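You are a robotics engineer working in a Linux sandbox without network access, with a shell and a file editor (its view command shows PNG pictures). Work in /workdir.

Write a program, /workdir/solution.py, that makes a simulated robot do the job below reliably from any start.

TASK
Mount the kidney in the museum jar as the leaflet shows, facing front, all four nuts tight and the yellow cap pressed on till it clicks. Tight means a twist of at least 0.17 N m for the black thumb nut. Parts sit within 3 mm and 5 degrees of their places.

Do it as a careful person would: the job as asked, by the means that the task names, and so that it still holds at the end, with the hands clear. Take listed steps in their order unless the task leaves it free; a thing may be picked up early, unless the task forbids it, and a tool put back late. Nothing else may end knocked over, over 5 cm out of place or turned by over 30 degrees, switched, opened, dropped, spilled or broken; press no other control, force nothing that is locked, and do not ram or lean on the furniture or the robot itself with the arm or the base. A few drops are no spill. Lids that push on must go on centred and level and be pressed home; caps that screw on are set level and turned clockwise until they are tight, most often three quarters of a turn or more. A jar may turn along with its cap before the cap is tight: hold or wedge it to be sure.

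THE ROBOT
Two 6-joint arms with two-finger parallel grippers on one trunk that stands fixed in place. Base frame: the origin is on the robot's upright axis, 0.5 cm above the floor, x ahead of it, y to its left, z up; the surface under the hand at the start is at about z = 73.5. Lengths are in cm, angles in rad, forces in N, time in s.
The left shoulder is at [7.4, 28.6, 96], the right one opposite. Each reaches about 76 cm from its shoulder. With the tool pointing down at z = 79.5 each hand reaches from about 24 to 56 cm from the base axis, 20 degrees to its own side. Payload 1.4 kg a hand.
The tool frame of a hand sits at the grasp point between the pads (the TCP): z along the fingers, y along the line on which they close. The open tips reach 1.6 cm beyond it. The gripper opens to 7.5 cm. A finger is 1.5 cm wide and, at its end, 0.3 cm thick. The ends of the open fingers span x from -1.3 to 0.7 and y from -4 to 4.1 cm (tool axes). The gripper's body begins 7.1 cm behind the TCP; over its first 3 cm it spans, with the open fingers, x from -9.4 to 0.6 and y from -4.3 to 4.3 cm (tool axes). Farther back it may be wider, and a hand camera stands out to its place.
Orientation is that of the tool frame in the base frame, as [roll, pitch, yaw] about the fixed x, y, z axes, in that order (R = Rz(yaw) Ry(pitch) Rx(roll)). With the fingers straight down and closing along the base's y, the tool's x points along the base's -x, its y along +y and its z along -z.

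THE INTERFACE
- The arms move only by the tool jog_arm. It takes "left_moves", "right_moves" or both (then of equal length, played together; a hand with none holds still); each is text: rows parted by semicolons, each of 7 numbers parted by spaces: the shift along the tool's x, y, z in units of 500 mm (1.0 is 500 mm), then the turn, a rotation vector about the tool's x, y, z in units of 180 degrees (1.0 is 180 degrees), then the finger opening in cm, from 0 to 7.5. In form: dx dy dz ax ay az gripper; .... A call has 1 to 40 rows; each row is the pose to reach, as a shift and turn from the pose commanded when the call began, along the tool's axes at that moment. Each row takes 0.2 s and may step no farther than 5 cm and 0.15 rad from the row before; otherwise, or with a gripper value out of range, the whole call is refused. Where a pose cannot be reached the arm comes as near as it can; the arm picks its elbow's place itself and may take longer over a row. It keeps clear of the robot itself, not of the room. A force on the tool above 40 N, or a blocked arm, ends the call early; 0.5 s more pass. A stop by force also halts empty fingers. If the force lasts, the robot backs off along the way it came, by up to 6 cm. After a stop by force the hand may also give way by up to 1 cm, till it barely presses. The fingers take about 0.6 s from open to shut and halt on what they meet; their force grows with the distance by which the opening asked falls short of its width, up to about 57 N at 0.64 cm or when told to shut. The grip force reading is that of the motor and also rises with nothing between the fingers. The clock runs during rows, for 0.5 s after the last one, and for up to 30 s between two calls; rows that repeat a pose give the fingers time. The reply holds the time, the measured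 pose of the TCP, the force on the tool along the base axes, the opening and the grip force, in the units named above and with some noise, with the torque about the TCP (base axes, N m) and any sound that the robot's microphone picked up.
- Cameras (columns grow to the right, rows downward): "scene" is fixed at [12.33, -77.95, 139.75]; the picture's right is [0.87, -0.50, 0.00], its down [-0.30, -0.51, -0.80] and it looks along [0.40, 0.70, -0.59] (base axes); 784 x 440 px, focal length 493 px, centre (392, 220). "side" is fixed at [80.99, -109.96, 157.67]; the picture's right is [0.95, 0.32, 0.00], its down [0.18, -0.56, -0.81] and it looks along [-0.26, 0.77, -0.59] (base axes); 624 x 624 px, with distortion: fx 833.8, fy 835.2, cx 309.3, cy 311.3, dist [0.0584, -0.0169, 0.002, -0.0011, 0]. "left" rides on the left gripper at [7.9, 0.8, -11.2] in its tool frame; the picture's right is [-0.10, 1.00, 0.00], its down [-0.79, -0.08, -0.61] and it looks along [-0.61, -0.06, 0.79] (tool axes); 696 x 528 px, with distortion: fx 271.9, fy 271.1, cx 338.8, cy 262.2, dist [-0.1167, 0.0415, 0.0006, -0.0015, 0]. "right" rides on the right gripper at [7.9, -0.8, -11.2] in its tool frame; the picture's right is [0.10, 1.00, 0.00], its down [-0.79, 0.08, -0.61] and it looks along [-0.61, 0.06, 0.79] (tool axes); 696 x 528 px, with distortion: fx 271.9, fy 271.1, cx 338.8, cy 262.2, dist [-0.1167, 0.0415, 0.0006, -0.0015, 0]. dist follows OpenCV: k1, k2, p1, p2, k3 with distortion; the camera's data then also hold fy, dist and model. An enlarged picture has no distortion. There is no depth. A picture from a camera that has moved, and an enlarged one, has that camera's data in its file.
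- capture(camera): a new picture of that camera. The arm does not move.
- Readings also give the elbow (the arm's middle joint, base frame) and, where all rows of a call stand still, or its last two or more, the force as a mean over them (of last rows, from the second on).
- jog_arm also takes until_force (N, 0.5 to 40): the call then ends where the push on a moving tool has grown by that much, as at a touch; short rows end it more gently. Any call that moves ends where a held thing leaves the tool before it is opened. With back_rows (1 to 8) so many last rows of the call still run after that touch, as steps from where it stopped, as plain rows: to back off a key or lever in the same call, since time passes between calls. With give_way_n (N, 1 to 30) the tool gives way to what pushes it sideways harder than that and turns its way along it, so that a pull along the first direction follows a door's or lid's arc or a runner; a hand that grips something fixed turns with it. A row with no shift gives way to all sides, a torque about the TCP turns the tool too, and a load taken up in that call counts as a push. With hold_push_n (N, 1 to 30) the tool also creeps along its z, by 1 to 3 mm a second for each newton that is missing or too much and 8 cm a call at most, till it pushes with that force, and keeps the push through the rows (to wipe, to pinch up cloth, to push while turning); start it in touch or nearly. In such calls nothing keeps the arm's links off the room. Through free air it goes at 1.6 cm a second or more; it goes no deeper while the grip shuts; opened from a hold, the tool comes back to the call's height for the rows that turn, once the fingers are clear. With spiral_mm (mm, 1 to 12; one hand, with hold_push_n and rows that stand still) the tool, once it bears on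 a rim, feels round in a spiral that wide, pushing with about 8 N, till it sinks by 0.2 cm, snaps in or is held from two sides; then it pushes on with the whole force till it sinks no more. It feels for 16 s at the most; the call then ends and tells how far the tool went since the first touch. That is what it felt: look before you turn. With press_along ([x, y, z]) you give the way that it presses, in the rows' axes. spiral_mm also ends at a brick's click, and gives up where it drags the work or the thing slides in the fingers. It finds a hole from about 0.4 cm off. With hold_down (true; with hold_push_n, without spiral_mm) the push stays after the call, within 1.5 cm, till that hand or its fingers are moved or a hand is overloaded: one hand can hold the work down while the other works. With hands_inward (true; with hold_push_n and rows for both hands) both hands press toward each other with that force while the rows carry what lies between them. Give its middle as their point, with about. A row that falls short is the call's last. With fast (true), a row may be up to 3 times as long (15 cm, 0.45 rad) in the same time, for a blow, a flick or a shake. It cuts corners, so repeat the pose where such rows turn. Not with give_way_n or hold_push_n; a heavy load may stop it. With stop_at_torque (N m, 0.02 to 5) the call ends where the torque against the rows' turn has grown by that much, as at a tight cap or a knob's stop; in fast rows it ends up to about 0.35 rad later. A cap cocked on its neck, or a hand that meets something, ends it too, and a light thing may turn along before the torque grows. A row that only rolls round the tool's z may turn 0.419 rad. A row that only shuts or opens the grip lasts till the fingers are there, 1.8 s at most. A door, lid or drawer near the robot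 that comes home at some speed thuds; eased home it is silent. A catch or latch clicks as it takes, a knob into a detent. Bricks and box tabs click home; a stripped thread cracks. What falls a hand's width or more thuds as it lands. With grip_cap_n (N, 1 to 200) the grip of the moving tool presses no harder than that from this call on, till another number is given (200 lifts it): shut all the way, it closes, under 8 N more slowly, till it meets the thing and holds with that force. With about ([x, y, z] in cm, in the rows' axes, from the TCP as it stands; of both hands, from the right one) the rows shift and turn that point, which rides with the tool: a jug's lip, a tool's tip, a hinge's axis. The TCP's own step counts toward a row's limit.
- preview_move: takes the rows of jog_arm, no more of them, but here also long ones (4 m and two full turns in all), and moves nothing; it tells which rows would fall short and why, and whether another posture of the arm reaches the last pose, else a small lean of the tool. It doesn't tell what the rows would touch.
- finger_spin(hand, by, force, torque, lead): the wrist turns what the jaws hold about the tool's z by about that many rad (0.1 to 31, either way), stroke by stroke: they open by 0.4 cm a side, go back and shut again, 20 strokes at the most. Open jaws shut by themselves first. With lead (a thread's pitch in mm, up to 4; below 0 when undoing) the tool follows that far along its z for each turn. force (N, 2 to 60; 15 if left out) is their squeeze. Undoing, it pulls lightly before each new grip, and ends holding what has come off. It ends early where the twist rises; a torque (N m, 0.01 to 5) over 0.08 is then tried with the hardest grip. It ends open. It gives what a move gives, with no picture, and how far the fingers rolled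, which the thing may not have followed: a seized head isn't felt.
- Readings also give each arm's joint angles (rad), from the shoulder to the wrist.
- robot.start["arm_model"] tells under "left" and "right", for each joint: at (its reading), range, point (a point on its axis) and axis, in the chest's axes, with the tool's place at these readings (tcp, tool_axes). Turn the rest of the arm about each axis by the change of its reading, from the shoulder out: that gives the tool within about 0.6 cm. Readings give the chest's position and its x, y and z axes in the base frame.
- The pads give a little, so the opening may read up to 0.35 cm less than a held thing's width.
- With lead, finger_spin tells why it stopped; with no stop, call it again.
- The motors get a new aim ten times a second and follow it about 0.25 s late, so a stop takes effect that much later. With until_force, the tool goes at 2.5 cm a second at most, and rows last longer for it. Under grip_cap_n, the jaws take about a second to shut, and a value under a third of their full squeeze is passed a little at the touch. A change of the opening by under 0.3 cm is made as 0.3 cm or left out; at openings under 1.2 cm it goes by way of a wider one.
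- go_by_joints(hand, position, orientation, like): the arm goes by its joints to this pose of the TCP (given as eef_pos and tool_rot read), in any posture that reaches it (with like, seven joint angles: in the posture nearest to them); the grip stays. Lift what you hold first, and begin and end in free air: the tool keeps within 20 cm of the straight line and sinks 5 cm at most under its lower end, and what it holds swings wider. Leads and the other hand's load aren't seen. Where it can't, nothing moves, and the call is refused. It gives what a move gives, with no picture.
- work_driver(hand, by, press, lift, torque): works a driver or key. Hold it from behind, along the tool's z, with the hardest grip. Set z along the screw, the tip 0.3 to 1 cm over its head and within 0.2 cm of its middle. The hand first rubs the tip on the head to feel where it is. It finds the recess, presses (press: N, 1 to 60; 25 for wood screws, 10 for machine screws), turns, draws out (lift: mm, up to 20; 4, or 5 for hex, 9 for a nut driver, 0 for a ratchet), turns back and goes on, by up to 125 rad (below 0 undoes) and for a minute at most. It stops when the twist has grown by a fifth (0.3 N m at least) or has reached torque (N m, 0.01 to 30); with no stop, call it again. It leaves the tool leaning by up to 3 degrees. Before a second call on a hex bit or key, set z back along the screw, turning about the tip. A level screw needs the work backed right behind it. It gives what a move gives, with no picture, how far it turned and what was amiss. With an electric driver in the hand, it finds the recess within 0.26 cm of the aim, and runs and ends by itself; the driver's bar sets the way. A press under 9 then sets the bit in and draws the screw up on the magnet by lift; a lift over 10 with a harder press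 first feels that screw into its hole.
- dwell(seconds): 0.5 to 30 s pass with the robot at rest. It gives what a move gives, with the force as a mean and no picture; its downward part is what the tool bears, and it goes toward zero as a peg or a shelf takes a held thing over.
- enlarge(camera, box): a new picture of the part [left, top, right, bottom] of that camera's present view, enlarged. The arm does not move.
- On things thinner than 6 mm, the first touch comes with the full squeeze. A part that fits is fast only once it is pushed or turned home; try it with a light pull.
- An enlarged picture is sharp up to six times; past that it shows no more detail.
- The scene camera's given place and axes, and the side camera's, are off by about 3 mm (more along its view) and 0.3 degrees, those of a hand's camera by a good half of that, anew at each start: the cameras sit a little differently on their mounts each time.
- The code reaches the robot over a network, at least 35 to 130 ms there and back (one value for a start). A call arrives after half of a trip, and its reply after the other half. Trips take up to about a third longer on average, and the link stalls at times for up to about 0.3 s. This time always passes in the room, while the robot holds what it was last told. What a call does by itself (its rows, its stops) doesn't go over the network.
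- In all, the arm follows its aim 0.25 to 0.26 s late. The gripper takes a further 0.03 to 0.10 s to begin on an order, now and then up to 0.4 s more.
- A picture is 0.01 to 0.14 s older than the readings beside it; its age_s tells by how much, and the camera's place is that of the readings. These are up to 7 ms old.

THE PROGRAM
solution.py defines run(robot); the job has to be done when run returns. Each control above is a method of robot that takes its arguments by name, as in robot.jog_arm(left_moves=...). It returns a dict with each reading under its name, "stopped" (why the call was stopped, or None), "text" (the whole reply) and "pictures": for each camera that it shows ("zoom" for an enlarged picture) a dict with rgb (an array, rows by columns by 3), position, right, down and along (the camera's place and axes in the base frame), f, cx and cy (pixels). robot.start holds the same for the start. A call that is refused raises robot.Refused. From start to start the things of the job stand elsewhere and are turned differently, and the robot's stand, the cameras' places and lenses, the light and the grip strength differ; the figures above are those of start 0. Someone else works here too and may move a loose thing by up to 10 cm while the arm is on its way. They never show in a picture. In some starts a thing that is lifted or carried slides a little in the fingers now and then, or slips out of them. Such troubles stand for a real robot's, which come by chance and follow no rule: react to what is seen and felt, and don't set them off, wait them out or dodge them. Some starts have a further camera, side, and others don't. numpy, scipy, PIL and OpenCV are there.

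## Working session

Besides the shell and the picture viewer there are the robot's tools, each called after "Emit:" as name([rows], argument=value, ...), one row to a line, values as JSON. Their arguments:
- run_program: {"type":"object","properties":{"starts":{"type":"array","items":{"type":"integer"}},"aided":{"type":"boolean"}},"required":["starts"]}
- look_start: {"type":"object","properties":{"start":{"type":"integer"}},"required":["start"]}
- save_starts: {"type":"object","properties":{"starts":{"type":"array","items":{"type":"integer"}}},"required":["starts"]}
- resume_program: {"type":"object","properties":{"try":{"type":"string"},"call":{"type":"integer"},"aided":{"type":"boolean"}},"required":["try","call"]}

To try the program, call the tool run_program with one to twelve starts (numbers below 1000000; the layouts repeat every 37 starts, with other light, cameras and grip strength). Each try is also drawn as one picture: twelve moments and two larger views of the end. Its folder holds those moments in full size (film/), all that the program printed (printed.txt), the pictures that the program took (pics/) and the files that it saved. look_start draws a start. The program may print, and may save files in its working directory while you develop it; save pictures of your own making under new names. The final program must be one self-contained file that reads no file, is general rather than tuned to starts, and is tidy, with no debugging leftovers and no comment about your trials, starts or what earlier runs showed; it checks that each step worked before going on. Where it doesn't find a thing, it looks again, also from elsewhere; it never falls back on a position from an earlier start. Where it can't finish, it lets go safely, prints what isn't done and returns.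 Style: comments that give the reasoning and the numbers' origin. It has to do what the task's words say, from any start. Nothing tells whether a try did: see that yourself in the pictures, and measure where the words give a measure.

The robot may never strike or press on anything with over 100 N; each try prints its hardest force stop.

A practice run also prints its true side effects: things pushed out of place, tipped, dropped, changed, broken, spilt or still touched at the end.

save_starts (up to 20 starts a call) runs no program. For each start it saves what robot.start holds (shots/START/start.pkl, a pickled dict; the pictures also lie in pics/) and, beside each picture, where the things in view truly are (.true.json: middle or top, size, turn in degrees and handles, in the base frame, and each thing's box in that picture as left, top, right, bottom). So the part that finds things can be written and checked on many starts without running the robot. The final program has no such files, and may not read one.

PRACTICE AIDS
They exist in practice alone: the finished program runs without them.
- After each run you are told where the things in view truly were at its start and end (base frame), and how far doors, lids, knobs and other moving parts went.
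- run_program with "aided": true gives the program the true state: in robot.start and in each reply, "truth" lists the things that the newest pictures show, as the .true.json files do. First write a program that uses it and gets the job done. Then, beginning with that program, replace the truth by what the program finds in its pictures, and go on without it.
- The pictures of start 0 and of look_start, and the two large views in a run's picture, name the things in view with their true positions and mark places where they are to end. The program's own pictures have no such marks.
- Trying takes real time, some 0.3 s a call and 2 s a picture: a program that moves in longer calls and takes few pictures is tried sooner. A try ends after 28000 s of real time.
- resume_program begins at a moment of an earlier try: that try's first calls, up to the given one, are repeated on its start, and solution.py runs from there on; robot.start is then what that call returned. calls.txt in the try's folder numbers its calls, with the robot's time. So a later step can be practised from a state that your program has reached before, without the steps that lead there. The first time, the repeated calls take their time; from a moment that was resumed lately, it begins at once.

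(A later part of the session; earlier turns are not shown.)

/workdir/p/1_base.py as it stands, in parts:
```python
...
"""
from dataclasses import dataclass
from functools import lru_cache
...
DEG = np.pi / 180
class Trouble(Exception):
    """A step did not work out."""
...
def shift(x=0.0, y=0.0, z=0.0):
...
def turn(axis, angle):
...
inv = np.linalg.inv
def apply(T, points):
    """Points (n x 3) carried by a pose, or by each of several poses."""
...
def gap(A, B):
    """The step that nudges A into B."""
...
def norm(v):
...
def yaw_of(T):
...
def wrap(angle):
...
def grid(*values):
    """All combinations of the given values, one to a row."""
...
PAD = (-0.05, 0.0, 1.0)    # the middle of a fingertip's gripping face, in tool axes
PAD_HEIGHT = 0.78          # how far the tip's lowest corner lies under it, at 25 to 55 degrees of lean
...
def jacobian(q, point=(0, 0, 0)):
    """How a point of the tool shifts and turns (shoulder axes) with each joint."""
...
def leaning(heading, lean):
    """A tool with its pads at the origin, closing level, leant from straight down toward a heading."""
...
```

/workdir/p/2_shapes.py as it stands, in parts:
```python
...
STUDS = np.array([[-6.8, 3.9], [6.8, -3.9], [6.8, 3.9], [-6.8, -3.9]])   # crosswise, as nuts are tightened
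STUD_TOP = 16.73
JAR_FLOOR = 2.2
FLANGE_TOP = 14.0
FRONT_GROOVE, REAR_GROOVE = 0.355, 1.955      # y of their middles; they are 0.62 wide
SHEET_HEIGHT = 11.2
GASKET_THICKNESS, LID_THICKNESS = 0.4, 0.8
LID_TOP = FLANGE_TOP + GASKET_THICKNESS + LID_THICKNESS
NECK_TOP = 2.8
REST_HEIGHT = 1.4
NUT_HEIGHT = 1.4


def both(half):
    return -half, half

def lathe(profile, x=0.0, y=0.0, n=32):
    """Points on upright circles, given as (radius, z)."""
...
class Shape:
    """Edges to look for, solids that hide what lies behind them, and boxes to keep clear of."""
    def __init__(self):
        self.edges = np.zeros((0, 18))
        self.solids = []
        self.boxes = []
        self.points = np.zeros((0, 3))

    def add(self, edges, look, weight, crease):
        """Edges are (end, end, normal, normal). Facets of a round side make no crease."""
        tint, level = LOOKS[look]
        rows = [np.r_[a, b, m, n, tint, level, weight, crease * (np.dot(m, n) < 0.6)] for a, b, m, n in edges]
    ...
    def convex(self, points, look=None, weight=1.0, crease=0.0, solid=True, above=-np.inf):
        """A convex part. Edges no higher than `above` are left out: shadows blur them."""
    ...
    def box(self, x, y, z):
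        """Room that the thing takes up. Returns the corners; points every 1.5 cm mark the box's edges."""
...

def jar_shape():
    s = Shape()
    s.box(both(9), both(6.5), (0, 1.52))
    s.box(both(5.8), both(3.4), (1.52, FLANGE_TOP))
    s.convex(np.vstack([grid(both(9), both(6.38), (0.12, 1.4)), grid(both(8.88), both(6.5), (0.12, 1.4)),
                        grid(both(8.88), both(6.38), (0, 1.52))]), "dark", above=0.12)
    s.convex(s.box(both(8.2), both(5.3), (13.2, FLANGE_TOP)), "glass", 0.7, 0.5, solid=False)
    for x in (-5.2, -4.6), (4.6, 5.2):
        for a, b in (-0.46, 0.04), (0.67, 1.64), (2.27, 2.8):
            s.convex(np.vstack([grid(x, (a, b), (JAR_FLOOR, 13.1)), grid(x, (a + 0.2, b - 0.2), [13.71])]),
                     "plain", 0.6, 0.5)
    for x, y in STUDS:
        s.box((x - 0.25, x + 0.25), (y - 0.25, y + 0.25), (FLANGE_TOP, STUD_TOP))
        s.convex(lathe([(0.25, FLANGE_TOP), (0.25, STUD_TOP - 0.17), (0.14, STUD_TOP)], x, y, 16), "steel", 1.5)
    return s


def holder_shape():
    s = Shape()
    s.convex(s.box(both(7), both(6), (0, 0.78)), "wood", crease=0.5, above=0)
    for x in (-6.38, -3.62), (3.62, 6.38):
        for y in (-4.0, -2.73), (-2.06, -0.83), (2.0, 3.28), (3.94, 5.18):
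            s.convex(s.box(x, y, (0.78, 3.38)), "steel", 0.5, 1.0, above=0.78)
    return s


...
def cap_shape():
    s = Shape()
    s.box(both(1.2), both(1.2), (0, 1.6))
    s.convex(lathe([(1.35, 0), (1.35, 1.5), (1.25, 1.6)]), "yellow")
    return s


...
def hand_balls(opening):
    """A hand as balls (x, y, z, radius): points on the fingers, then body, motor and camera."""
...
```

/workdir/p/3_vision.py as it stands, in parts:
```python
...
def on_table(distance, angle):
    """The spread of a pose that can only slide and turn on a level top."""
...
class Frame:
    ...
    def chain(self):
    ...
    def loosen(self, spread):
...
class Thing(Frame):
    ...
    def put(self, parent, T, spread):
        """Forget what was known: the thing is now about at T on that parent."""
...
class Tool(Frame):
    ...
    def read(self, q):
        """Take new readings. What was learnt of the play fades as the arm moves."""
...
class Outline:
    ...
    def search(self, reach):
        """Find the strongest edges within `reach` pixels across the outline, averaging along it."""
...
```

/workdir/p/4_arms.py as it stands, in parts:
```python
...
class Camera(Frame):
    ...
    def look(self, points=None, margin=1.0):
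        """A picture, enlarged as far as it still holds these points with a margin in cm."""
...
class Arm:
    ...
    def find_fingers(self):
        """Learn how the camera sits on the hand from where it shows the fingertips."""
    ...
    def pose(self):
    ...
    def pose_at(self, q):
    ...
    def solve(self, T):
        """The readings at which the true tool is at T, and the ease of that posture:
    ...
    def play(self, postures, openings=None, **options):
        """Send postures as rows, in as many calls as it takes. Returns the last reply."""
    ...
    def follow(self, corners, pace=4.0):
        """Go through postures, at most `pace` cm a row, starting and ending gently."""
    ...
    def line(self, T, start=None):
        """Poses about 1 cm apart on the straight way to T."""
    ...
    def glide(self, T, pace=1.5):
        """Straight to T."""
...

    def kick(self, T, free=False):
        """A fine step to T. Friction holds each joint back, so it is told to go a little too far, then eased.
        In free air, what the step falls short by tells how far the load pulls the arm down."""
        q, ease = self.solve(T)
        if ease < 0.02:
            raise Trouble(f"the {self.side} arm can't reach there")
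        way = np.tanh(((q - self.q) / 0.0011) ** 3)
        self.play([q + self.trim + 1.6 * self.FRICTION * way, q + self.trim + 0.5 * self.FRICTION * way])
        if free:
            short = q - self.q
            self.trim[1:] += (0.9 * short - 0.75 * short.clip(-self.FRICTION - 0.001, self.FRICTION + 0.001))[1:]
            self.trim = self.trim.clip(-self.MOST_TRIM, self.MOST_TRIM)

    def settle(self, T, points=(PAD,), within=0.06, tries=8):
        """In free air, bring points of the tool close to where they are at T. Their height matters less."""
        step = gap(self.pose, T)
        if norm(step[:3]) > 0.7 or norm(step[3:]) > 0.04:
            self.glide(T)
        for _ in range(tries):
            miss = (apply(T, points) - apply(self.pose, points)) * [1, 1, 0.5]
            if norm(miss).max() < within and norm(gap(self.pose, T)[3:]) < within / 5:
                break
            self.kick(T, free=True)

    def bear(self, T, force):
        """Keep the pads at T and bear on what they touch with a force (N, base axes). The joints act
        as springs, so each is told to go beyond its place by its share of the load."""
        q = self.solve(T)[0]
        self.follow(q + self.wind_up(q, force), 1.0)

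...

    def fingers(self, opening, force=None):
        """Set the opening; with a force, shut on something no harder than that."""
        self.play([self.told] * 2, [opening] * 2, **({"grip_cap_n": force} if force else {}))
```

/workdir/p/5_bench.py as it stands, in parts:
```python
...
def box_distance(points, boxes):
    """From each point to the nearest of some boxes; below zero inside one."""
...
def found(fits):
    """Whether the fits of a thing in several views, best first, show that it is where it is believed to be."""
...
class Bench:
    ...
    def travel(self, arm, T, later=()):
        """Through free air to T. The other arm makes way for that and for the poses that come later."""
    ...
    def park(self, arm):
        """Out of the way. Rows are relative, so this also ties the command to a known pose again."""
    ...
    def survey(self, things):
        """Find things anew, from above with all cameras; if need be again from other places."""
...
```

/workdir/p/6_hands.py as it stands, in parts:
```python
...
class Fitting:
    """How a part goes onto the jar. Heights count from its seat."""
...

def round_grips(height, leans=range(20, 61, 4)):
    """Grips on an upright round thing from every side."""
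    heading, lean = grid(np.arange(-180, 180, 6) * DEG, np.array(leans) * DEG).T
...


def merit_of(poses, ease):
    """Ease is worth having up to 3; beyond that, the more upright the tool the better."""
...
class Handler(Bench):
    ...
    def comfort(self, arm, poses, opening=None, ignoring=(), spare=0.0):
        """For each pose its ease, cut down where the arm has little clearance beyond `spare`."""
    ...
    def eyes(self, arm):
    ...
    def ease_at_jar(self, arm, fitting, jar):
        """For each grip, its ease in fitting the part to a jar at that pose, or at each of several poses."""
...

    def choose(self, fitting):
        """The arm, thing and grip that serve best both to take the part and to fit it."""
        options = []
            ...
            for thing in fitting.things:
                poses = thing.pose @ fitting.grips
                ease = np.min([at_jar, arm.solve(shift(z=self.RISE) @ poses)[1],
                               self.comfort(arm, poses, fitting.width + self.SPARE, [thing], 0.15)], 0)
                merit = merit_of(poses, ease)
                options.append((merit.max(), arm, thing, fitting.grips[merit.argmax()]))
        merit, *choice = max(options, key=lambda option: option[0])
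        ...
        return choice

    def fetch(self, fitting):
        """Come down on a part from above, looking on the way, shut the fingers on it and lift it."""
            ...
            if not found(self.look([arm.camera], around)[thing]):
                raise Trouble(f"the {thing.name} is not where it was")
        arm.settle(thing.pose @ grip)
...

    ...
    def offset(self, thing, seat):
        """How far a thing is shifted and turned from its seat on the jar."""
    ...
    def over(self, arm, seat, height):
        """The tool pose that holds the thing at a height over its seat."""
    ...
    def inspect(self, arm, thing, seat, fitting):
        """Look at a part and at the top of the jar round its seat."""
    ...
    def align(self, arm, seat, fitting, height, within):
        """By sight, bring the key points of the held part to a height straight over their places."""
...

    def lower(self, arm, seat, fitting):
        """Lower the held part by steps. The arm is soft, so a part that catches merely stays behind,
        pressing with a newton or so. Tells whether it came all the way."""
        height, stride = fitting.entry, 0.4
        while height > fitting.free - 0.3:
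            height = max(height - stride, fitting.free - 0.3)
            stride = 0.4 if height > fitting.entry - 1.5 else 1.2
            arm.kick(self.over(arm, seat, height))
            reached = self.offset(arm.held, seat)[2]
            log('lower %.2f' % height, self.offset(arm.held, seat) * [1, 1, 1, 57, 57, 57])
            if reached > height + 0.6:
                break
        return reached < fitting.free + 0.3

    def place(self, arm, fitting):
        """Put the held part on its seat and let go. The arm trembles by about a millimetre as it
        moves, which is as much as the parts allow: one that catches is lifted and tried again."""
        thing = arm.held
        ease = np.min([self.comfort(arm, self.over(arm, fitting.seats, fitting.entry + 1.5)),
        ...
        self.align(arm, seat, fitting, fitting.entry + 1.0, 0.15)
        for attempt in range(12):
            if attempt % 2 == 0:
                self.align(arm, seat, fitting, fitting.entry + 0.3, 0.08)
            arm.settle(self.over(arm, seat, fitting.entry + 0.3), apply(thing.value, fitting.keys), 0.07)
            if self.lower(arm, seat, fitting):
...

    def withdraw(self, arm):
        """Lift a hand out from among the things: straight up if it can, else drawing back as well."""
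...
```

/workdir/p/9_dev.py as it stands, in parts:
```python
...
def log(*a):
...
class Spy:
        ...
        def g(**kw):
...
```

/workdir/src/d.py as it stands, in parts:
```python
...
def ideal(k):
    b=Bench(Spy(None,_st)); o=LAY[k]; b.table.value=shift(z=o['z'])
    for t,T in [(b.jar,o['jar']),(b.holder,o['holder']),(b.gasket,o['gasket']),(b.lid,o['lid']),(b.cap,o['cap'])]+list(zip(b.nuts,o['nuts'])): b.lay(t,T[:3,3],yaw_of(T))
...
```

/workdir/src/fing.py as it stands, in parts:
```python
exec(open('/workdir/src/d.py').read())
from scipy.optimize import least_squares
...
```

```bash
cd /workdir && python - <<'E'
s=open('p/2_shapes.py').read()
s=s.replace("NUT_HEIGHT = 1.4\n","""NUT_HEIGHT = 1.4
THREAD_START, PITCH = 0.48, 0.08              # a nut slides down its stud to this height over the lid; M5
CAP_HEIGHT = 1.6
CAP_DEPTH, CAP_SNAP = 1.28, 0.12              # how far the cap goes over the neck, and the last of that under force
""")
s=s.replace("""    s.box(both(1.2), both(1.2), (0, 1.6))
    s.convex(lathe([(1.35, 0), (1.35, 1.5), (1.25, 1.6)]), "yellow")""","""    s.box(both(1.2), both(1.2), (0, CAP_HEIGHT))
    s.convex(lathe([(1.35, 0), (1.35, 1.5), (1.25, CAP_HEIGHT)]), "yellow")""")
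s=s.replace("""        self.points = np.zeros((0, 3))

""","""        self.points = np.zeros((0, 3))
        self.push_places = []      # (x, y, z, heading into the face), mirrored on all four corners
        self.friction_radius = 0   # the mean distance of its underside from its middle

""",1)
s=s.replace("""def jar_shape():
    s = Shape()
""","""def jar_shape():
    s = Shape()
    s.push_places = [(-9, -y, 0.95, 0) for y in (1.5, 5.3)] + [(-x, -6.5, 0.95, np.pi / 2) for x in (2, 7.8)]
    s.friction_radius = 8
""")
s=s.replace("""def holder_shape():
    s = Shape()
""","""def holder_shape():
    s = Shape()
    s.push_places = [(-6.38, y, 2.4, 0) for y in (-3.35, -1.45, 2.65, 4.55)]
    s.push_places += [(-5.7, y, 2.4, way * np.pi / 2) for y, way in ((-4, 1), (-0.83, -1), (5.18, -1))]
    s.friction_radius = 6
""")
s=s.replace("""[(-9, -y, 0.95, 0) for y in (1.5, 5.3)] + [(-x, -6.5, 0.95, np.pi / 2) for x in (2, 7.8)]""","""[(-9, y, 0.95, 0) for y in (-5.3, 0, 5.3)]
    s.push_places += [(x, -6.5 * way, 0.95, way * np.pi / 2) for x in (-7.8, -2) for way in (-1, 1)]""")
s=s.replace("mirrored on all four corners","on the left half; the right one mirrors it")
open('p/2_shapes.py','w').write(s)

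s=open('p/4_arms.py').read()
old=s[s.index("    def kick("):s.index("    def settle(")]
new='''    def kick(self, T, force=(0, 0, 0)):
        """A fine step to T, with the pads bearing on what they touch with a force (N). Friction holds
        each joint back, so it is told to go a little too far, then eased. Returns what they fell short by."""
        q, ease = self.solve(T)
        if ease < 0.02:
            raise Trouble(f"the {self.side} arm can't reach there")
        way = np.tanh(((q - self.q) / 0.0011) ** 3)
        self.play([q + self.trim + self.wind_up(q, force) + extra * self.FRICTION * way for extra in (1.6, 0.5)])
        return q - self.q

    def wind_up(self, q, force):
        """The joints act as springs: how far each has to be told beyond its place for a force at the pads."""
        return jacobian(q, PAD)[:3].T @ force / self.STIFFNESS

'''
s=s.replace(old,new)
old=s[s.index("    def bear("):s.index("    def fingers(")]
s=s.replace(old,"")
s=s.replace('''            self.kick(T, free=True)
''','''            # What a joint falls short by, beyond its friction, tells how far the load pulls it.
            short = self.kick(T)
            short = 0.9 * short - 0.75 * short.clip(-self.FRICTION - 0.001, self.FRICTION + 0.001)
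            self.trim = (self.trim + short).clip(-self.MOST_TRIM, self.MOST_TRIM)
''')
s=s.replace("short = self.kick(T)\n            short = 0.9 * short - 0.75 * short.clip","lag = self.kick(T)\n            lag = 0.9 * lag - 0.75 * lag.clip").replace("(self.trim + short)","(self.trim + lag)")
open('p/4_arms.py','w').write(s)

s=open('p/6_hands.py').read()
old=s[s.index("    def lower("):s.index("    def place(")]
new='''    def lower(self, arm, seat, fitting):
        """Lower the held part by steps, and tell whether it came all the way. The arm is soft, so a part
        that catches merely stays behind; it is then rubbed lightly toward its place till it sinks."""
        thing, height, rubs = arm.held, fitting.entry, 0
        while height > fitting.free - 0.2:
            height = max(height - (0.35 if height > fitting.entry - 1.3 else 1.2), fitting.free - 0.2)
            arm.kick(self.over(arm, seat, height))
            log('lower %.2f' % height, self.offset(thing, seat) * [1, 1, 1, 57, 57, 57])
            while self.offset(thing, seat)[2] > max(height, fitting.free) + 0.25:
                if rubs == 5:
                    return False
                rubs += 1
                x, y, z = self.offset(thing, seat)[:3]
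                arm.kick(self.over(arm, seat @ shift(-0.6 * x, -0.6 * y), z), [0, 0, -0.7])
                log('  rub', self.offset(thing, seat) * [1, 1, 1, 57, 57, 57])
        return True

'''
s=s.replace(old,new)
s=s.replace('''        for attempt in range(12):
            if attempt % 2 == 0:
                self.align(arm, seat, fitting, fitting.entry + 0.3, 0.08)
''','''        for _ in range(8):
            self.align(arm, seat, fitting, fitting.entry + 0.3, 0.08)
''')
open('p/6_hands.py','w').write(s)
E
cat > p/7_push.py <<'E'
# ---------------------------------------------------------------------------
# Sliding things over the table with a fingertip. The wrists bend too little to
# take the sheets from any side, so the holder, and at times the jar, is turned
# toward the arm first, and afterwards put back.
# ---------------------------------------------------------------------------

def distance_apart(A, B, radius):
    """How far two poses on the table differ, a turn counting as its arc at that radius."""
    return np.hypot(norm((A - B)[..., :2, 3]), radius * wrap(yaw_of(A) - yaw_of(B)))


def slid(contact, length, radius):
    """How a thing moves under a push of some length along the x of a contact frame. With friction spread
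    at that radius it turns about a centre on the far side of its middle from the push's line."""
    way = contact[:3, 0]
    lever = np.cross(contact[:3, 3], way)[2] + 1e-6
    centre = shift(*np.cross([0, 0, 1], way) * radius ** 2 / lever)
    return centre @ turn("z", length * lever / (radius ** 2 + lever ** 2)) @ inv(centre)


class Pusher(Handler):
    STAND_OFF = 0.7

    def contacts(self, thing):
        """Where a thing can be pushed, as frames with x along the push, each with the tool poses that
        touch it there with the fingertip and with nothing else."""
        hand = hand_balls(0.0)
        heading, lean = grid(np.arange(-105, 106, 15) * DEG, np.arange(15, 56, 8) * DEG).T
        tools = leaning(heading, lean)
        ahead = apply(tools, hand[norm(hand[:, :3] - PAD) < 1.2, :3])[..., 0].max(1)
        for x, y, z, way in thing.shape.push_places:
            for contact in shift(x, y, z) @ turn("z", way), shift(-x, y, z) @ turn("z", np.pi - way):
                poses = contact @ shift(-ahead - self.STAND_OFF) @ tools
                room = [box_distance(apply(shift(z=up) @ poses, hand[:, :3]), np.array(thing.shape.boxes)) - hand[:, 3]
                        for up in (0, self.RISE)]
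                yield contact, poses[np.min(room, (0, 2)) > self.STAND_OFF - 0.1]

    def space(self, thing, poses):
        """For each of some poses of a thing, its clearance from the other things."""
        points = apply(poses, thing.shape.points)
        return np.min([box_distance(apply(inv(t.pose), points), np.array(t.shape.boxes)).min(-1)
                       for t in self.things if t.known and thing not in t.chain()], 0)

    def plan_push(self, thing, goal):
        """The push that, with one more after it, brings a thing nearest to a goal."""
        T, radius, family = thing.pose, thing.shape.friction_radius, self.family(thing)
        pushes = []
        for contact, tools in self.contacts(thing):
            hands = [(arm, tools[self.comfort(arm, T @ tools, 0.0, [thing], self.STAND_OFF) > 0.4]) for arm in self.arms]
            hands = [(arm, poses) for arm, poses in hands if len(poses)]
            # The fingertip holds on a face when it pushes up to about 12 degrees askew.
            pushes += [(contact @ turn("z", skew * DEG), length, hands)
                       for skew in (0, -12, 12) for length in (1, 1.7, 2.5, 3.5, 5, 6.5) if hands]
        if not pushes:
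            return None
        moves = np.array([slid(contact, length, radius) for contact, length, _ in pushes])
        after_one = distance_apart(T @ moves, goal, radius)
        after_two = distance_apart(T @ moves[:, None] @ moves, goal, radius).min(1)
        cost = 0.25 * after_one + 0.75 * np.minimum(after_one, after_two + 0.4)
        for i in np.argsort(cost)[:(cost < distance_apart(T, goal, radius) - 0.1).sum()]:
            contact, length, hands = pushes[i]
            path = T @ slid(contact, np.linspace(0, length + 1, 4), radius)
            space = self.space(thing, path)
            if space.min() < min(space[0] - 0.01, 1.0):
                continue
            options = []
            for arm, tools in hands:
                ways = [*path, *shift(z=self.RISE) @ path[[0, -1]]]
                ease = np.min([self.comfort(arm, P @ tools, 0.0, family, 0.5) for P in ways], 0)
                merit = merit_of(tools, ease - 0.3)
                options.append((merit.max(), arm, tools[merit.argmax()]))
            merit, arm, tool = max(options, key=lambda option: option[0])
            if merit > -np.inf:
                return arm, tool, contact, length
        return None

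    def push(self, thing, arm, tool, contact, length):
        """One push. The force is raised or eased so that the fingertip keeps up with its plan."""
        family, radius = self.family(thing), thing.shape.friction_radius
        arm.fingers(0, 10)
        self.travel(arm, shift(z=self.RISE) @ thing.pose @ tool, [thing.pose @ slid(contact, length, radius) @ tool])
        if not found(self.look([arm.camera, self.scene], family)[thing]):
            raise Trouble(f"the {thing.name} is not where it was")
        arm.settle(shift(z=0.6) @ thing.pose @ tool, within=0.15)
        arm.settle(thing.pose @ tool, within=0.12)
        start, touching = thing.value, shift(*contact[:3, 0] * self.STAND_OFF) @ tool
        thing.loosen(on_table(0.3 + 0.1 * length, 0.03 + 0.025 * length))
        self.pushed = thing
        gone = force = 0.0
        for _ in range(40):
            aim = self.table.pose @ start @ slid(contact, gone, radius)
            way = (aim @ contact)[:3, 0]
            arm.kick(aim @ touching, force * way)
            behind = (apply(aim @ touching, [PAD]) - apply(arm.pose, [PAD]))[0] @ way
            log('push %.1f %.1f N' % (gone, force), (apply(inv(aim @ contact) @ arm.pose, [PAD]) - apply(inv(contact) @ touching, [PAD]))[0])
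            thing.value = start @ slid(contact, max(gone - behind, 0), radius)
            # The jar takes about 10 N to slide: what takes far more is up against something.
            if gone - behind > length - 0.3 or force > 18:
                break
            force = max(force + 2 * behind, 0)
            gone = min(gone - behind + 0.7, length + 0.3)
        arm.glide(shift(*-way * self.STAND_OFF) @ arm.pose, 1.0)
        self.withdraw(arm)
        expected = thing.value
        if not found(self.look(self.eyes(arm), family)[thing]):
            raise Trouble(f"I lost sight of the {thing.name}")
        log('pushed', short(contact), length, 'expected', short(inv(start) @ expected), 'got', short(inv(start) @ thing.value))
        self.pushed = None

    def shove(self, thing, goal, enough):
        """Push a thing toward a goal till it stands well enough, and tell whether it does."""
        for _ in range(10):
            plan = not enough() and self.plan_push(thing, goal)
            if not plan:
                break
            self.push(thing, *plan)
        return enough()

    def bring_in_reach(self, thing, ease_at, distance, angle):
        """If the work on a thing would be cramped, move it, as little as will do, within these limits."""
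        if ease_at(thing.pose) > 1:
            return
        x, y, yaw = grid(*[np.linspace(-distance, distance, 7)] * 2, np.arange(-angle, angle + 1, 5) * DEG).T
        poses = (shift(x, y) @ thing.pose @ turn("z", yaw))[np.hypot(x, y) <= distance]
        poses = poses[self.space(thing, poses) > min(self.space(thing, thing.pose) - 0.01, 1.5)]
        merit = ease_at(poses).clip(None, 2.2) - 0.15 * distance_apart(poses, thing.pose, 4)
        goal = poses[merit.argmax()]
        wanted = min(ease_at(goal) - 0.4, 1)
        log('goal', thing.name, short(thing.pose), short(goal), ease_at(thing.pose), ease_at(goal))
        self.shove(thing, goal, lambda: ease_at(thing.pose) > wanted)

    def near_home(self, thing, distance, angle):
        step = gap(self.homes[thing], thing.pose)
        return norm(step[:2]) < distance and abs(step[5]) < angle * DEG

    def put_back(self, thing, distance, angle):
        """Things may end 5 cm and 30 degrees from where they stood."""
        self.shove(thing, self.homes[thing], lambda: self.near_home(thing, distance, angle))
        if not self.near_home(thing, 4.4, 27):
            raise Trouble(f"I can't get the {thing.name} back to its place")


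E
cat > p/8_job.py <<'E'
# ---------------------------------------------------------------------------
# The job.
# ---------------------------------------------------------------------------

class Job(Pusher):
    NUT_GRIP = 1.1         # the pads' height on a nut: the fingertips then clear the lid by 3 mm
    NUT_OPENING = 3.6
    # A nut is tight from 0.17 N m. Friction and noise add up to 0.1 to the reading; the jar turns along at 0.6.
    TIGHT = 0.3

    def __init__(self, robot):
        super().__init__(robot)
        self.homes = {}
        self.pushed = None
        self.snapped = False

    # -- How each part is held and where it goes ------------------------------

    def sheet_fitting(self, sheet):
        """By the top edge, beside the kidney's top. The sheet is let go with the fingertips just inside
        the jar, as there is no room to open them deeper, and slides the last bit down its groove."""
        heading, lean = grid([0, np.pi], np.arange(30, 86, 2.5) * DEG).T
        groove = REAR_GROOVE if sheet is self.plate else FRONT_GROOVE
        return Fitting([sheet], shift(1.5, 0, SHEET_HEIGHT - 0.4) @ leaning(heading, lean), 0.45, 40,
                       shift(0, [groove], JAR_FLOOR), grid(both(5.1), [0], [0]), FLANGE_TOP - JAR_FLOOR, 1.5)

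    def gasket_fitting(self):
        """Across the middle of a long side."""
        y, heading, lean = grid(both(4.05), [0, np.pi], np.arange(15, 56, 2.5) * DEG).T
        return Fitting([self.gasket], shift(0, y, 0.4) @ leaning(heading, lean), 2.5, 15,
                       shift(z=FLANGE_TOP) @ turn("z", [0, np.pi]), np.c_[STUDS, np.zeros(4)], STUD_TOP - FLANGE_TOP, 0.3)

    def lid_fitting(self):
        """By the neck."""
        z = FLANGE_TOP + GASKET_THICKNESS
        return Fitting([self.lid], round_grips(2.0), 2.0, 45,
                       shift(z=z) @ turn("z", [0, np.pi]), np.c_[STUDS, np.zeros(4)], STUD_TOP - z, 0)

    def nut_fitting(self, stud):
        loose = [nut for nut in self.nuts if nut.placed and nut.parent is not self.jar]
        return Fitting(loose, round_grips(1.0), 2.5, 30, shift(*stud, LID_TOP) @ ANY_TURN, np.zeros((1, 3)),
                       STUD_TOP - LID_TOP, THREAD_START, THREAD_START)

    def cap_fitting(self):
        seat = shift(*self.lid.value[:2, 3], LID_TOP - LID_THICKNESS + NECK_TOP - CAP_DEPTH)
        return Fitting([self.cap], round_grips(1.0), 2.7, 15, seat @ ANY_TURN, np.zeros((1, 3)),
                       CAP_DEPTH, 0.3, CAP_SNAP)

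    # -- Making the work reachable ---------------------------------------------

    def nearer_arm(self, thing):
        return min(self.arms, key=lambda arm: norm((arm.shoulder.pose - thing.pose)[:3, 3]))

    def jar_ease(self):
        """A function that gives, for poses of the jar, the least ease in any of the work on it."""
        tasks = [(self.nearer_arm(self.holder), self.sheet_fitting(self.plate))]
        for fitting in self.gasket_fitting(), self.lid_fitting():
            arm = self.nearer_arm(fitting.things[0])
            taking = self.ease_of_taking(arm, fitting.things[0], fitting)
            tasks.append((arm, replace(fitting, grips=fitting.grips[taking > min(taking.max() - 0.4, 0.8)])))
        heading, lean = grid(np.arange(-120, 121, 12) * DEG, [44 * DEG]).T
        round_studs = shift(*STUDS.T, STUD_TOP)[:, None] @ leaning(heading, lean)

        def ease_at(poses):
            eases = [self.ease_at_jar(arm, fitting, poses).max(-1) for arm, fitting in tasks]
            # Strokes on a nut count as cramped under 6 of these headings, and as easy from 9 on.
            strokes = [arm.solve(poses[..., None, None, :, :] @ round_studs)[1].clip(0, 1).sum(-1) for arm in self.arms]
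            return np.min(eases + [(np.max(strokes, 0).min(-1) - 3.5) / 2.5], 0)
        return ease_at

    def holder_ease(self):
        """The same for poses of the holder, and taking from it the sheets that it still has."""
        arm, fitting = self.nearer_arm(self.holder), self.sheet_fitting(self.plate)
        at_jar = self.ease_at_jar(arm, fitting, self.jar.pose)
        grips = fitting.grips[at_jar > min(at_jar.max() - 0.3, 1)]
        tools = np.array([shift(z=up) @ sheet.value @ grips for sheet in self.family(self.holder)[1:] for up in (0, self.RISE)])
        return lambda poses: arm.solve(poses[..., None, None, :, :] @ tools)[1].min(-2).max(-1)

    # -- The steps. Each can be begun anew after a mishap. -----------------------

    def find_all(self):
        for arm in self.arms:
            arm.find_fingers()
        self.survey([self.gasket, self.holder, self.jar, self.lid, self.cap, *self.nuts])
        self.homes = {thing: thing.pose for thing in (self.holder, self.jar)}

    def fit(self, fitting):
        """Bring a part to its seat, unless one is there already, and check that it sits."""
        def sitting():
            seat = fitting.seats[0][:3, 3]
            return [t for t in self.family(self.jar) if t.name == name and norm((t.value[:3, 3] - seat)[:2]) < 1]

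        name = (fitting.things + self.nuts)[0].name
        if not sitting():
            arm = next((arm for arm in self.arms if arm.held), None) or self.fetch(fitting)
            self.place(arm, fitting)
        for thing in sitting():
            step = min((gap(seat, thing.value) for seat in fitting.seats), key=lambda step: abs(step[5]))
            if norm(step[:2]) < 0.25 and step[2] < fitting.rest + 0.15 and norm(step[3:5]) < 4 * DEG:
                return thing
        raise Trouble(f"the {name} doesn't sit right")

    def fit_sheet(self, sheet):
        if sheet.parent is self.holder:
            self.bring_in_reach(self.holder, self.holder_ease(), 7.5, 85)
        self.fit(self.sheet_fitting(sheet))

    def round_nut(self, nut, headings, lean):
        return shift(*nut.pose[:3, 3] + [0, 0, self.NUT_GRIP]) @ leaning(headings, lean)

    def plan_stroke(self, nut):
        """The wrists can't point straight down at the jar's top. A hand turns a nut by swinging round it,
        leaning; this finds the arm, lean and clockwise headings of the longest such stroke."""
        headings = np.arange(168, -169, -8) * DEG
        raised = shift(z=LID_TOP + THREAD_START - nut.value[2, 3])
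        options = []
        for arm in self.arms:
            for lean in np.arange(20, 57, 4) * DEG:
                ease = self.comfort(arm, raised @ self.round_nut(nut, headings, lean), self.NUT_OPENING, [nut], THREAD_START)
                runs = np.split(headings, np.flatnonzero(np.r_[True, ease[1:] < 0.5]))
                options.append((arm, lean, max(runs, key=len)[1:]))
        arm, lean, headings = max(options, key=lambda option: len(option[2]) - 4 * abs(option[1] - 35 * DEG))
        if len(headings) < 4:
            raise Trouble("neither hand can turn the nut")
        return arm, lean, headings

    def gap_under(self, nut, arm):
        """By sight, how far a nut still is from the lid."""
        around = apply(nut.pose, grid(both(3), both(3), (-1.5, 2)))
        if not found(self.look([arm.camera], self.family(self.jar), around)[nut]):
            raise Trouble("I don't see the nut on its stud")
        log('gap %.3f' % (nut.value[2, 3] - LID_TOP))
        return nut.value[2, 3] - LID_TOP

    def run_down(self, nut, arm, lean, headings):
        """Turn a nut down to the lid with a grip so light that the fingers slip when it gets there."""
        force, idle = 14, 0
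        per_stroke = PITCH * np.ptp(headings) / (2 * np.pi)
        left = self.gap_under(nut, arm)
        while left > 0.012:
            count = int(np.clip(left / per_stroke, 1, 6))
            nut.value = shift(z=-min(left, count * per_stroke) / 2) @ nut.value
            nut.loosen([0.01, 0.01, count * per_stroke / 2, 0.01, 0.01, 0])
            for _ in range(count):
                poses = self.round_nut(nut, headings, lean)
                postures = arm.solve(poses)[0]
                arm.settle(poses[0], within=0.15, tries=3)
                self.pinch(arm, force)
                arm.follow(postures, 7)
                arm.fingers(self.NUT_OPENING)
                arm.follow(postures[::-1], 7)
            before, left = left, self.gap_under(nut, arm)
            if before - left < 0.4 * count * per_stroke:
                if left < 0.04:
                    return
                force, idle = force + 8, idle + 1
                if idle == 4:
                    raise Trouble("the nut doesn't go down its thread")

    def pinch(self, arm, force):
        arm.fingers(0, force)
        if not 2.0 < arm.width < 2.7:
            raise Trouble(f"the fingers shut to {arm.width:.2f} cm on the nut")

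    def tighten(self, nut, arm, lean, headings):
        """With the hardest grip, turn on in small steps till the twist is there twice in a row. It shows
        in the torque reading and, at 9 N m a rad, in how far the soft wrist stays behind its command."""
        for _ in range(int(2 * np.pi / np.ptp(headings)) + 1):
            poses = self.round_nut(nut, headings, lean)
            postures, twists = arm.solve(poses)[0], [0]
            arm.settle(poses[0], within=0.12)
            self.pinch(arm, 200)
            while len(twists) < len(postures) and min(twists[-2:]) < self.TIGHT:
                arm.play([postures[len(twists)] + arm.trim] * 4)
                twists.append(min(arm.torque[2], 9 * (jacobian(arm.q) @ (arm.q - postures[len(twists)]))[5]))
                log('twist %.2f' % twists[-1], arm.torque[2], arm.width)
            arm.fingers(self.NUT_OPENING)
            self.jar.loosen(on_table(0.1, 0.02))
            if min(twists[-2:]) >= self.TIGHT:
                break
            arm.follow(postures[len(twists) - 1::-1])
            before = self.jar.pose
            self.gap_under(nut, arm)
            if abs(gap(before, self.jar.pose)[5]) > 5 * DEG:
                raise Trouble("the jar turns along with the nut")
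        else:
            raise Trouble("the nut doesn't get tight")
        nut.loosen([0, 0, 0.02, 0, 0, 0])
        if self.gap_under(nut, arm) > 0.06:
            raise Trouble("the nut jams above the lid")

    def fit_nut(self, stud):
        nut = self.fit(self.nut_fitting(stud))
        arm, lean, headings = self.plan_stroke(nut)
        log('stroke', arm.side, lean / DEG, headings[[0, -1]] / DEG)
        poses = self.round_nut(nut, headings, lean)
        arm.fingers(self.NUT_OPENING)
        self.travel(arm, shift(z=2) @ poses[len(poses) // 2], poses)
        self.gap_under(nut, arm)
        poses = self.round_nut(nut, headings[len(headings) // 2::-1], lean)
        arm.settle(shift(z=1.3) @ poses[0], within=0.15)
        arm.glide(poses[0])
        arm.follow(arm.solve(poses)[0])
        self.run_down(nut, arm, lean, headings)
        self.tighten(nut, arm, lean, headings)
        self.withdraw(arm)

    def press(self, T, most):
        """With the fingertips together, press down at the origin of T, harder and harder till something
        snaps or the force is at its most. Tells whether it snapped."""
        poses = shift(*T[:3, 3]) @ round_grips(PAD_HEIGHT - 0.15)
        options = []
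        for arm in self.arms:
            q = arm.solve(poses)[0]
            told = q + [arm.wind_up(posture, [0, 0, -most]) for posture in q]
            ease = np.minimum(self.comfort(arm, shift(z=1.5) @ poses, 0.0, spare=0.5), arm.solve(arm.pose_at(told))[1])
            merit = merit_of(poses, ease)
            options.append((merit.max(), arm, inv(self.jar.pose) @ poses[merit.argmax()]))
        merit, arm, tool = max(options, key=lambda option: option[0])
        if merit == -np.inf:
            raise Trouble("neither hand can press there")
        arm.fingers(0, 20)
        self.travel(arm, shift(z=1.5) @ self.jar.pose @ tool)
        if not found(self.look(self.eyes(arm), self.family(self.jar))[self.jar]):
            raise Trouble("the jar is not where it was")
        arm.settle(shift(z=0.4) @ self.jar.pose @ tool, within=0.1)
        self.heard, force = "", 0
        while force < most and not re.search("snap|click", self.heard):
            force += 2
            arm.kick(self.jar.pose @ tool, [0, 0, -force])
            log('press', force, gap(self.jar.pose @ tool, arm.pose)[:3], arm.force)
            if norm((self.jar.pose @ tool - arm.pose)[:2, 3]) > 0.8:
                break
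        arm.glide(shift(z=0.3) @ self.jar.pose @ tool)
        self.withdraw(arm)
        return arm, bool(re.search("snap|click", self.heard))

    def fit_cap(self):
        fitting = self.cap_fitting()
        self.fit(fitting)
        # Push fits take up to about 25 N.
        arm, snapped = self.press(self.cap.pose @ shift(z=CAP_HEIGHT), 32)
        self.snapped |= snapped
        self.cap.loosen([0.03, 0.03, 0.1, 0.02, 0.02, 0])
        self.inspect(arm, self.cap, fitting.seats[0], fitting)
        if self.offset(self.cap, fitting.seats[0])[2] > CAP_SNAP * (0.8 if self.snapped else 0.3):
            raise Trouble("the cap hasn't clicked home")

    def finish(self):
        self.put_back(self.jar, 4.0, 25)
        for arm in self.arms:
            self.park(arm)

    def steps(self):
        yield "finding the parts", self.find_all
        yield "bringing the jar in reach", lambda: self.bring_in_reach(self.jar, self.jar_ease(), 3, 20)
        yield "the blue plate in the rear groove", lambda: self.fit_sheet(self.plate)
        yield "the kidney mount in the front groove", lambda: self.fit_sheet(self.mount)
        yield "putting the holder back", lambda: self.put_back(self.holder, 2.0, 10)
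        yield "the gasket on the jar", lambda: self.fit(self.gasket_fitting())
        yield "the lid on the gasket", lambda: self.fit(self.lid_fitting())
        for number, stud in enumerate(STUDS, 1):
            yield f"nut {number} on and tight", lambda stud=stud: self.fit_nut(stud)
        yield "the cap pressed on", self.fit_cap
        yield "clearing the hands", self.finish


E
python - <<'E'
s=open('/workdir/p/6_hands.py').read()
s=s.replace('''                poses = thing.pose @ fitting.grips
                ease = np.min([at_jar, arm.solve(shift(z=self.RISE) @ poses)[1],
                               self.comfort(arm, poses, fitting.width + self.SPARE, [thing], 0.15)], 0)
                merit = merit_of(poses, ease)
''','''                merit = merit_of(fitting.grips, np.minimum(at_jar, self.ease_of_taking(arm, thing, fitting)))
''')
s=s.replace('''    def choose(self''','''    def ease_of_taking(self, arm, thing, fitting):
        poses = thing.pose @ fitting.grips
        return np.minimum(self.comfort(arm, poses, fitting.width + self.SPARE, [thing], 0.1),
                          arm.solve(shift(z=self.RISE) @ poses)[1])

    def choose(self''')
s=s.replace('''def round_grips(''','''ANY_TURN = turn("z", np.arange(0, 360, 12) * DEG)


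def round_grips(''')
open('/workdir/p/6_hands.py','w').write(s)
s=open('/workdir/p/1_base.py').read()
s=s.replace("from dataclasses import dataclass","import re\nfrom dataclasses import dataclass, replace")
open('/workdir/p/1_base.py','w').write(s)
E
cat > src/plan.py <<'E'
exec(open('/workdir/src/d.py').read())
LOGF=open('/dev/null','w')
rng=np.random.default_rng(0)
def fake(self,thing,arm,tool,contact,length):
    thing.value=thing.value@slid(contact@turn('z',rng.normal()*.08),length,thing.shape.friction_radius*rng.uniform(.85,1.2)); out.append(arm.side[0])
Pusher.push=fake
def off(b,t): s=gap(b.homes[t],t.pose); return '(%.1f %3.0f)'%(norm(s[:2]),s[5]/DEG)
def fit(b,f):
    try: a,t,g=b.choose(f)
    except Trouble: out.append('FAIL'); t=f.things[0]
    else:
        f1=replace(f,grips=g[None]); out.append('%s%.0f:%.1f/%.1f'%(a.side[0],np.arccos(-g[2,2])/DEG,b.ease_of_taking(a,t,f1)[0],b.ease_at_jar(a,f1,b.jar.pose)[0]))
    t.put(b.jar,shift(z=f.rest)@f.seats[0],np.zeros(6)); return t
for k in map(int,sys.argv[1:]):
    b=ideal(k); b.homes={t:t.pose for t in (b.jar,b.holder)}; out=['%2d'%k]; t0=time.time()
    e=b.jar_ease(); out.append('J%.1f'%e(b.jar.pose)); b.bring_in_reach(b.jar,e,3,20); out.append(off(b,b.jar)+'%.1f'%e(b.jar.pose))
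    e=b.holder_ease(); out.append('H'); b.bring_in_reach(b.holder,e,7.5,85); out.append(off(b,b.holder)+'%.1f'%e(b.holder.pose))
    fit(b,b.sheet_fitting(b.plate)); fit(b,b.sheet_fitting(b.mount))
    try: b.put_back(b.holder,2,10)
    except Trouble: out.append('FAIL')
    out.append(off(b,b.holder)); fit(b,b.gasket_fitting()); fit(b,b.lid_fitting()); out.append('|')
    for s in STUDS:
        n=fit(b,b.nut_fitting(s)); out[-1]=out[-1].split(':')[0]
        try: a,l,h=b.plan_stroke(n); out[-1]+='%s%.0f'%(a.side[0].upper(),np.ptp(h)/DEG)
        except Trouble: out.append('FAIL')
        n.value=shift(z=-.48)@n.value
    fit(b,b.cap_fitting())
    print(' '.join(out),'%.0fs'%(time.time()-t0),flush=True)
E
sed -i 's/b=Bench(Spy(None,_st))/b=Job(Spy(None,_st))/' src/d.py
export OMP_NUM_THREADS=1; (python src/plan.py $(seq 0 18) > /tmp/p1 2>&1 & python src/plan.py $(seq 19 36) > /tmp/p2 2>&1; wait); cat /tmp/p1 /tmp/p2
```

```text
 0 J1.8 (0.0  -0)1.8 H l l l l l l (5.2  35)-4.7 FAIL l85:1.5/3.0 l l l l l l l FAIL (7.0  23) r38:1.7/6.8 r24:9.3/3.1 | l36L128 r20R216 r24R152 r32L152 r24:3.4/4.4 17s
 1 J1.8 (0.0   0)1.8 H (0.0  -0)5.9 l70:4.8/3.7 l65:6.0/3.2 (0.0  -0) r38:1.7/1.7 r40:3.1/3.5 | l40L112 r20R168 r32R120 r24R144 r28:3.4/3.4 4s
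 2 J1.0 l (1.1   5)1.1 H l (0.5   4)-1.1 FAIL l65:3.8/3.4 (0.5   4) l35:1.7/2.1 r36:5.2/3.2 | l36L128 r20R160 r36R120 l28L152 r36:3.2/4.6 8s
 3 J2.2 (0.0   0)2.2 H l l (1.4  16)-2.1 FAIL l78:1.9/3.9 l l (1.0   3) l15:1.8/2.0 r36:3.8/3.2 | l24L152 r24R152 r36R128 l20L200 r36:4.0/3.4 8s
 4 J2.2 (0.0  -0)2.2 H l l (1.6  24)1.3 l80:1.3/3.9 l50:3.1/4.9 l (0.6   7) l15:1.8/2.6 r44:9.6/3.4 | l20L160 l28L144 l36L112 l20L216 l32:3.4/7.6 8s
 5 J-0.8 (0.0  -0)-0.8 H (0.0   0)8.1 l55:7.4/3.3 l52:8.4/3.3 (0.0   0) l33:1.7/2.5 FAIL | l32L136 r36R120 r48R72 r40L152 r44:6.6/3.4 4s
 6 J1.4 (0.0   0)1.4 H (0.0  -0)-16.6 FAIL FAIL (0.0  -0) l30:1.7/1.7 r52:5.0/3.6 | l36L128 l32L128 l44R96 l20L160 l40:3.2/7.6 6s
 7 J1.8 (0.0   0)1.8 H l (0.5   4)1.0 l85:1.0/2.2 l63:3.0/4.4 (0.5   4) l20:1.8/2.2 r32:6.1/3.2 | l28L144 r20R176 r28R136 l20L192 r32:3.7/4.4 7s
 8 J0.7 l r (2.2  10)1.0 H l l l (1.7  18)-29.4 FAIL FAIL (1.7  18) l50:1.7/2.2 r44:5.6/3.3 | l48L104 r28R144 r44R104 r32L128 r40:7.3/4.6 10s
 9 J-1.4 r (0.7  -3)-1.4 H l l (3.7  48)3.6 l85:3.6/1.4 l82:4.2/1.9 l l l (0.6   2) l55:1.3/1.2 r56:0.6/0.3 | l44L104 r36R120 r48R88 r48L136 r48:5.6/3.0 10s
10 J1.3 (0.0   0)1.3 H l (0.4   5)1.6 l85:1.6/2.1 l65:3.6/3.0 (0.4   5) l28:1.7/2.1 r36:12.7/3.4 | l32L128 r20R160 r32R128 l32L168 r36:3.3/4.6 6s
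11 J1.8 (0.0  -0)1.8 H (0.0  -0)-0.4 r75:2.2/3.0 l68:3.5/3.6 (0.0  -0) r15:1.8/3.0 r20:10.2/3.2 | r32R128 r20R216 r20R160 r20L152 r20:10.8/4.2 5s
12 J1.4 (0.0   0)1.4 H (0.0   0)1.2 l85:1.2/1.9 l78:2.9/2.6 (0.0   0) r30:1.7/6.1 r24:10.8/3.1 | r36L112 r20R216 r20R152 r28L152 r24:3.5/4.3 5s
13 J1.4 (0.0   0)1.4 H (0.0   0)5.2 l60:4.2/3.4 l55:7.1/3.2 (0.0   0) l25:1.8/1.9 r32:4.6/3.3 | l28L144 r20R168 r32R128 r36L176 r32:3.1/3.8 5s
14 J-2.1 r (1.1   5)0.6 H (0.0   0)-20.8 FAIL FAIL (0.0   0) l55:1.3/1.0 r44:7.8/3.0 | l44L104 r28R144 r40R112 l28L136 r44:6.5/4.6 8s
15 J-4.0 r (0.9   5)-2.3 H l l (1.9  13)-2.1 FAIL FAIL l (2.0   5) r55:0.7/4.6 r44:9.3/3.3 | l48L80 r28R144 r40R112 r44L120 r44:9.2/4.5 10s
16 J1.6 (0.0  -0)1.6 H l (0.5   4)1.3 l82:1.3/2.1 l65:4.0/3.3 (0.5   4) l25:1.8/2.1 r32:9.8/3.0 | l32L128 r20R160 r32R136 l36L184 l28:3.2/3.0 6s
17 J1.4 (0.0   0)1.4 H l l (2.1  28)-0.8 FAIL l75:2.5/4.2 l (1.5   7) l23:1.8/2.0 r40:3.9/3.5 | l28L144 r20R160 r36R120 l20L184 r36:7.3/4.6 8s
18 J1.4 (0.0   0)1.4 H (0.0  -0)2.9 l85:2.9/1.7 l82:3.5/2.0 (0.0  -0) r20:1.8/3.0 r28:10.2/3.1 | r40L104 r20R200 r24R144 r28L136 r28:5.7/4.6 4s
19 J2.3 (0.0  -0)2.3 H l l (1.6  31)-6.4 FAIL FAIL l l l (0.7   7) l18:1.8/2.0 r36:10.0/3.2 | l28L144 r20R152 r32R136 l20L192 l28:3.1/5.4 10s
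20 J1.0 (0.0  -0)1.0 H l (1.8  20)-3.5 FAIL l82:1.3/2.4 l l (0.7   9) l33:1.7/1.8 r36:3.9/3.9 | l36L128 r20R168 r32R128 l24L152 r36:4.2/4.6 10s
21 J1.3 (0.0   0)1.3 H l l l (1.0  32)3.5 l73:3.1/3.2 l70:3.7/3.7 l l l (0.6  -2) r35:1.7/1.8 r36:7.5/3.5 | l40L120 r20R160 r36R120 l28L144 r32:4.1/3.1 9s
22 J1.0 l (2.5  11)1.4 H (0.0  -0)1.2 l85:1.2/5.2 l73:3.2/3.7 (0.0  -0) l45:1.7/1.9 r40:3.5/4.6 | l44L104 r20R152 r36R120 r32R136 r32:4.0/3.3 6s
23 J0.9 r (2.8  10)1.8 H l l (1.1  12)1.5 l85:1.5/4.9 l68:4.2/3.1 (1.1  12) r25:1.8/2.7 r52:1.3/4.6 | l40L112 r20R192 r28R136 r24R152 r24:3.8/3.1 7s
24 J-1.4 r r l l l r (1.1  10)1.0 H l (1.9   9)-14.5 FAIL FAIL (1.9   9) r52:1.7/1.3 r36:3.4/3.3 | l48L104 r24R152 r40R112 r32L128 r36:3.8/3.8 12s
25 J3.4 (0.0   0)3.4 H l l (0.1  11)3.7 l60:3.1/5.5 l43:6.4/3.2 l (0.4   5) l15:1.8/3.4 r52:4.7/3.9 | l20L168 l20L176 l28L136 l40L208 r44:4.0/3.0 7s
26 J3.0 (0.0   0)3.0 H l l (0.7  33)3.7 l63:3.6/3.2 l55:5.6/3.0 l l (0.5  -1) l15:1.8/3.3 l40:3.9/4.8 | l20L168 l20L192 l28L136 l32L216 l24:3.0/6.7 8s
27 J-1.3 r l r (1.5  -8)-10.3 H l l (1.6  18)-2.9 FAIL FAIL l (1.1   5) FAIL r52:2.2/1.3 | l44L96 l36L120 r48R88 l36L144 l40:3.4/3.7 11s
28 J1.0 l (3.5  23)1.8 H l l l (4.2  43)-2.2 FAIL l82:3.4/6.8 l FAIL (4.9  29) l35:1.7/2.4 r28:9.0/3.1 | l36L128 r20R168 r32R120 r24L152 r28:3.4/3.5 11s
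29 J1.4 (0.0   0)1.4 H l l (2.3  27)-6.5 r73:0.3/3.8 FAIL l (2.8  20) l33:1.7/2.2 r24:10.4/3.0 | l36L128 r20R200 r24R152 l24L160 r24:3.9/3.3 9s
30 J1.4 (0.0   0)1.4 H l l (1.6  14)-4.8 FAIL l82:1.0/2.9 l (3.7   0) r28:1.7/4.1 r28:3.1/3.7 | r40L112 r20R192 r28R144 r28L144 r28:4.9/4.2 8s
31 J-1.0 r r r r r (4.0   7)1.0 H l (0.9  13)1.5 l85:1.5/1.8 l82:2.1/2.4 l (2.5  -6) r45:1.7/3.8 r36:4.5/3.1 | l48L96 r24R152 r36R120 l32L136 r36:3.1/3.4 11s
32 J1.8 (0.0   0)1.8 H l l (1.3  52)2.8 l73:2.8/4.3 l52:6.5/3.1 l l (0.2   1) l20:1.8/2.3 r36:9.1/3.3 | l28L144 r20R160 r36R128 l32L200 r36:9.0/4.6 7s
33 J0.9 r (1.5   3)1.3 H l l (1.0  17)-2.1 r70:2.8/3.2 l78:2.0/2.7 l (1.6   9) r18:1.8/3.6 r20:7.9/3.2 | r28R144 r20R216 r20R176 r20R184 r20:9.6/5.3 10s
34 J2.2 (0.0  -0)2.2 H l l l l (0.3  60)3.6 l75:2.8/2.5 l70:3.8/3.0 l l l (0.3   5) l20:1.8/2.1 r40:11.3/3.2 | l28L136 l24L152 r36R120 l32L192 r40:4.0/3.6 9s
35 J1.3 (0.0   0)1.3 H l (0.4   5)0.6 l85:0.6/1.2 l75:3.2/2.4 (0.4   5) l33:1.7/1.8 r52:5.3/2.6 | l36L120 l32L128 l44R80 l32L160 r52:1.3/2.7 6s
36 J1.3 (0.0   0)1.3 H l l (3.1  12)-17.8 FAIL FAIL l l (3.6  -6) l35:1.7/1.9 r40:11.6/3.1 | l36L120 r24R144 r40R120 l32L160 r40:7.0/3.5 9s
```

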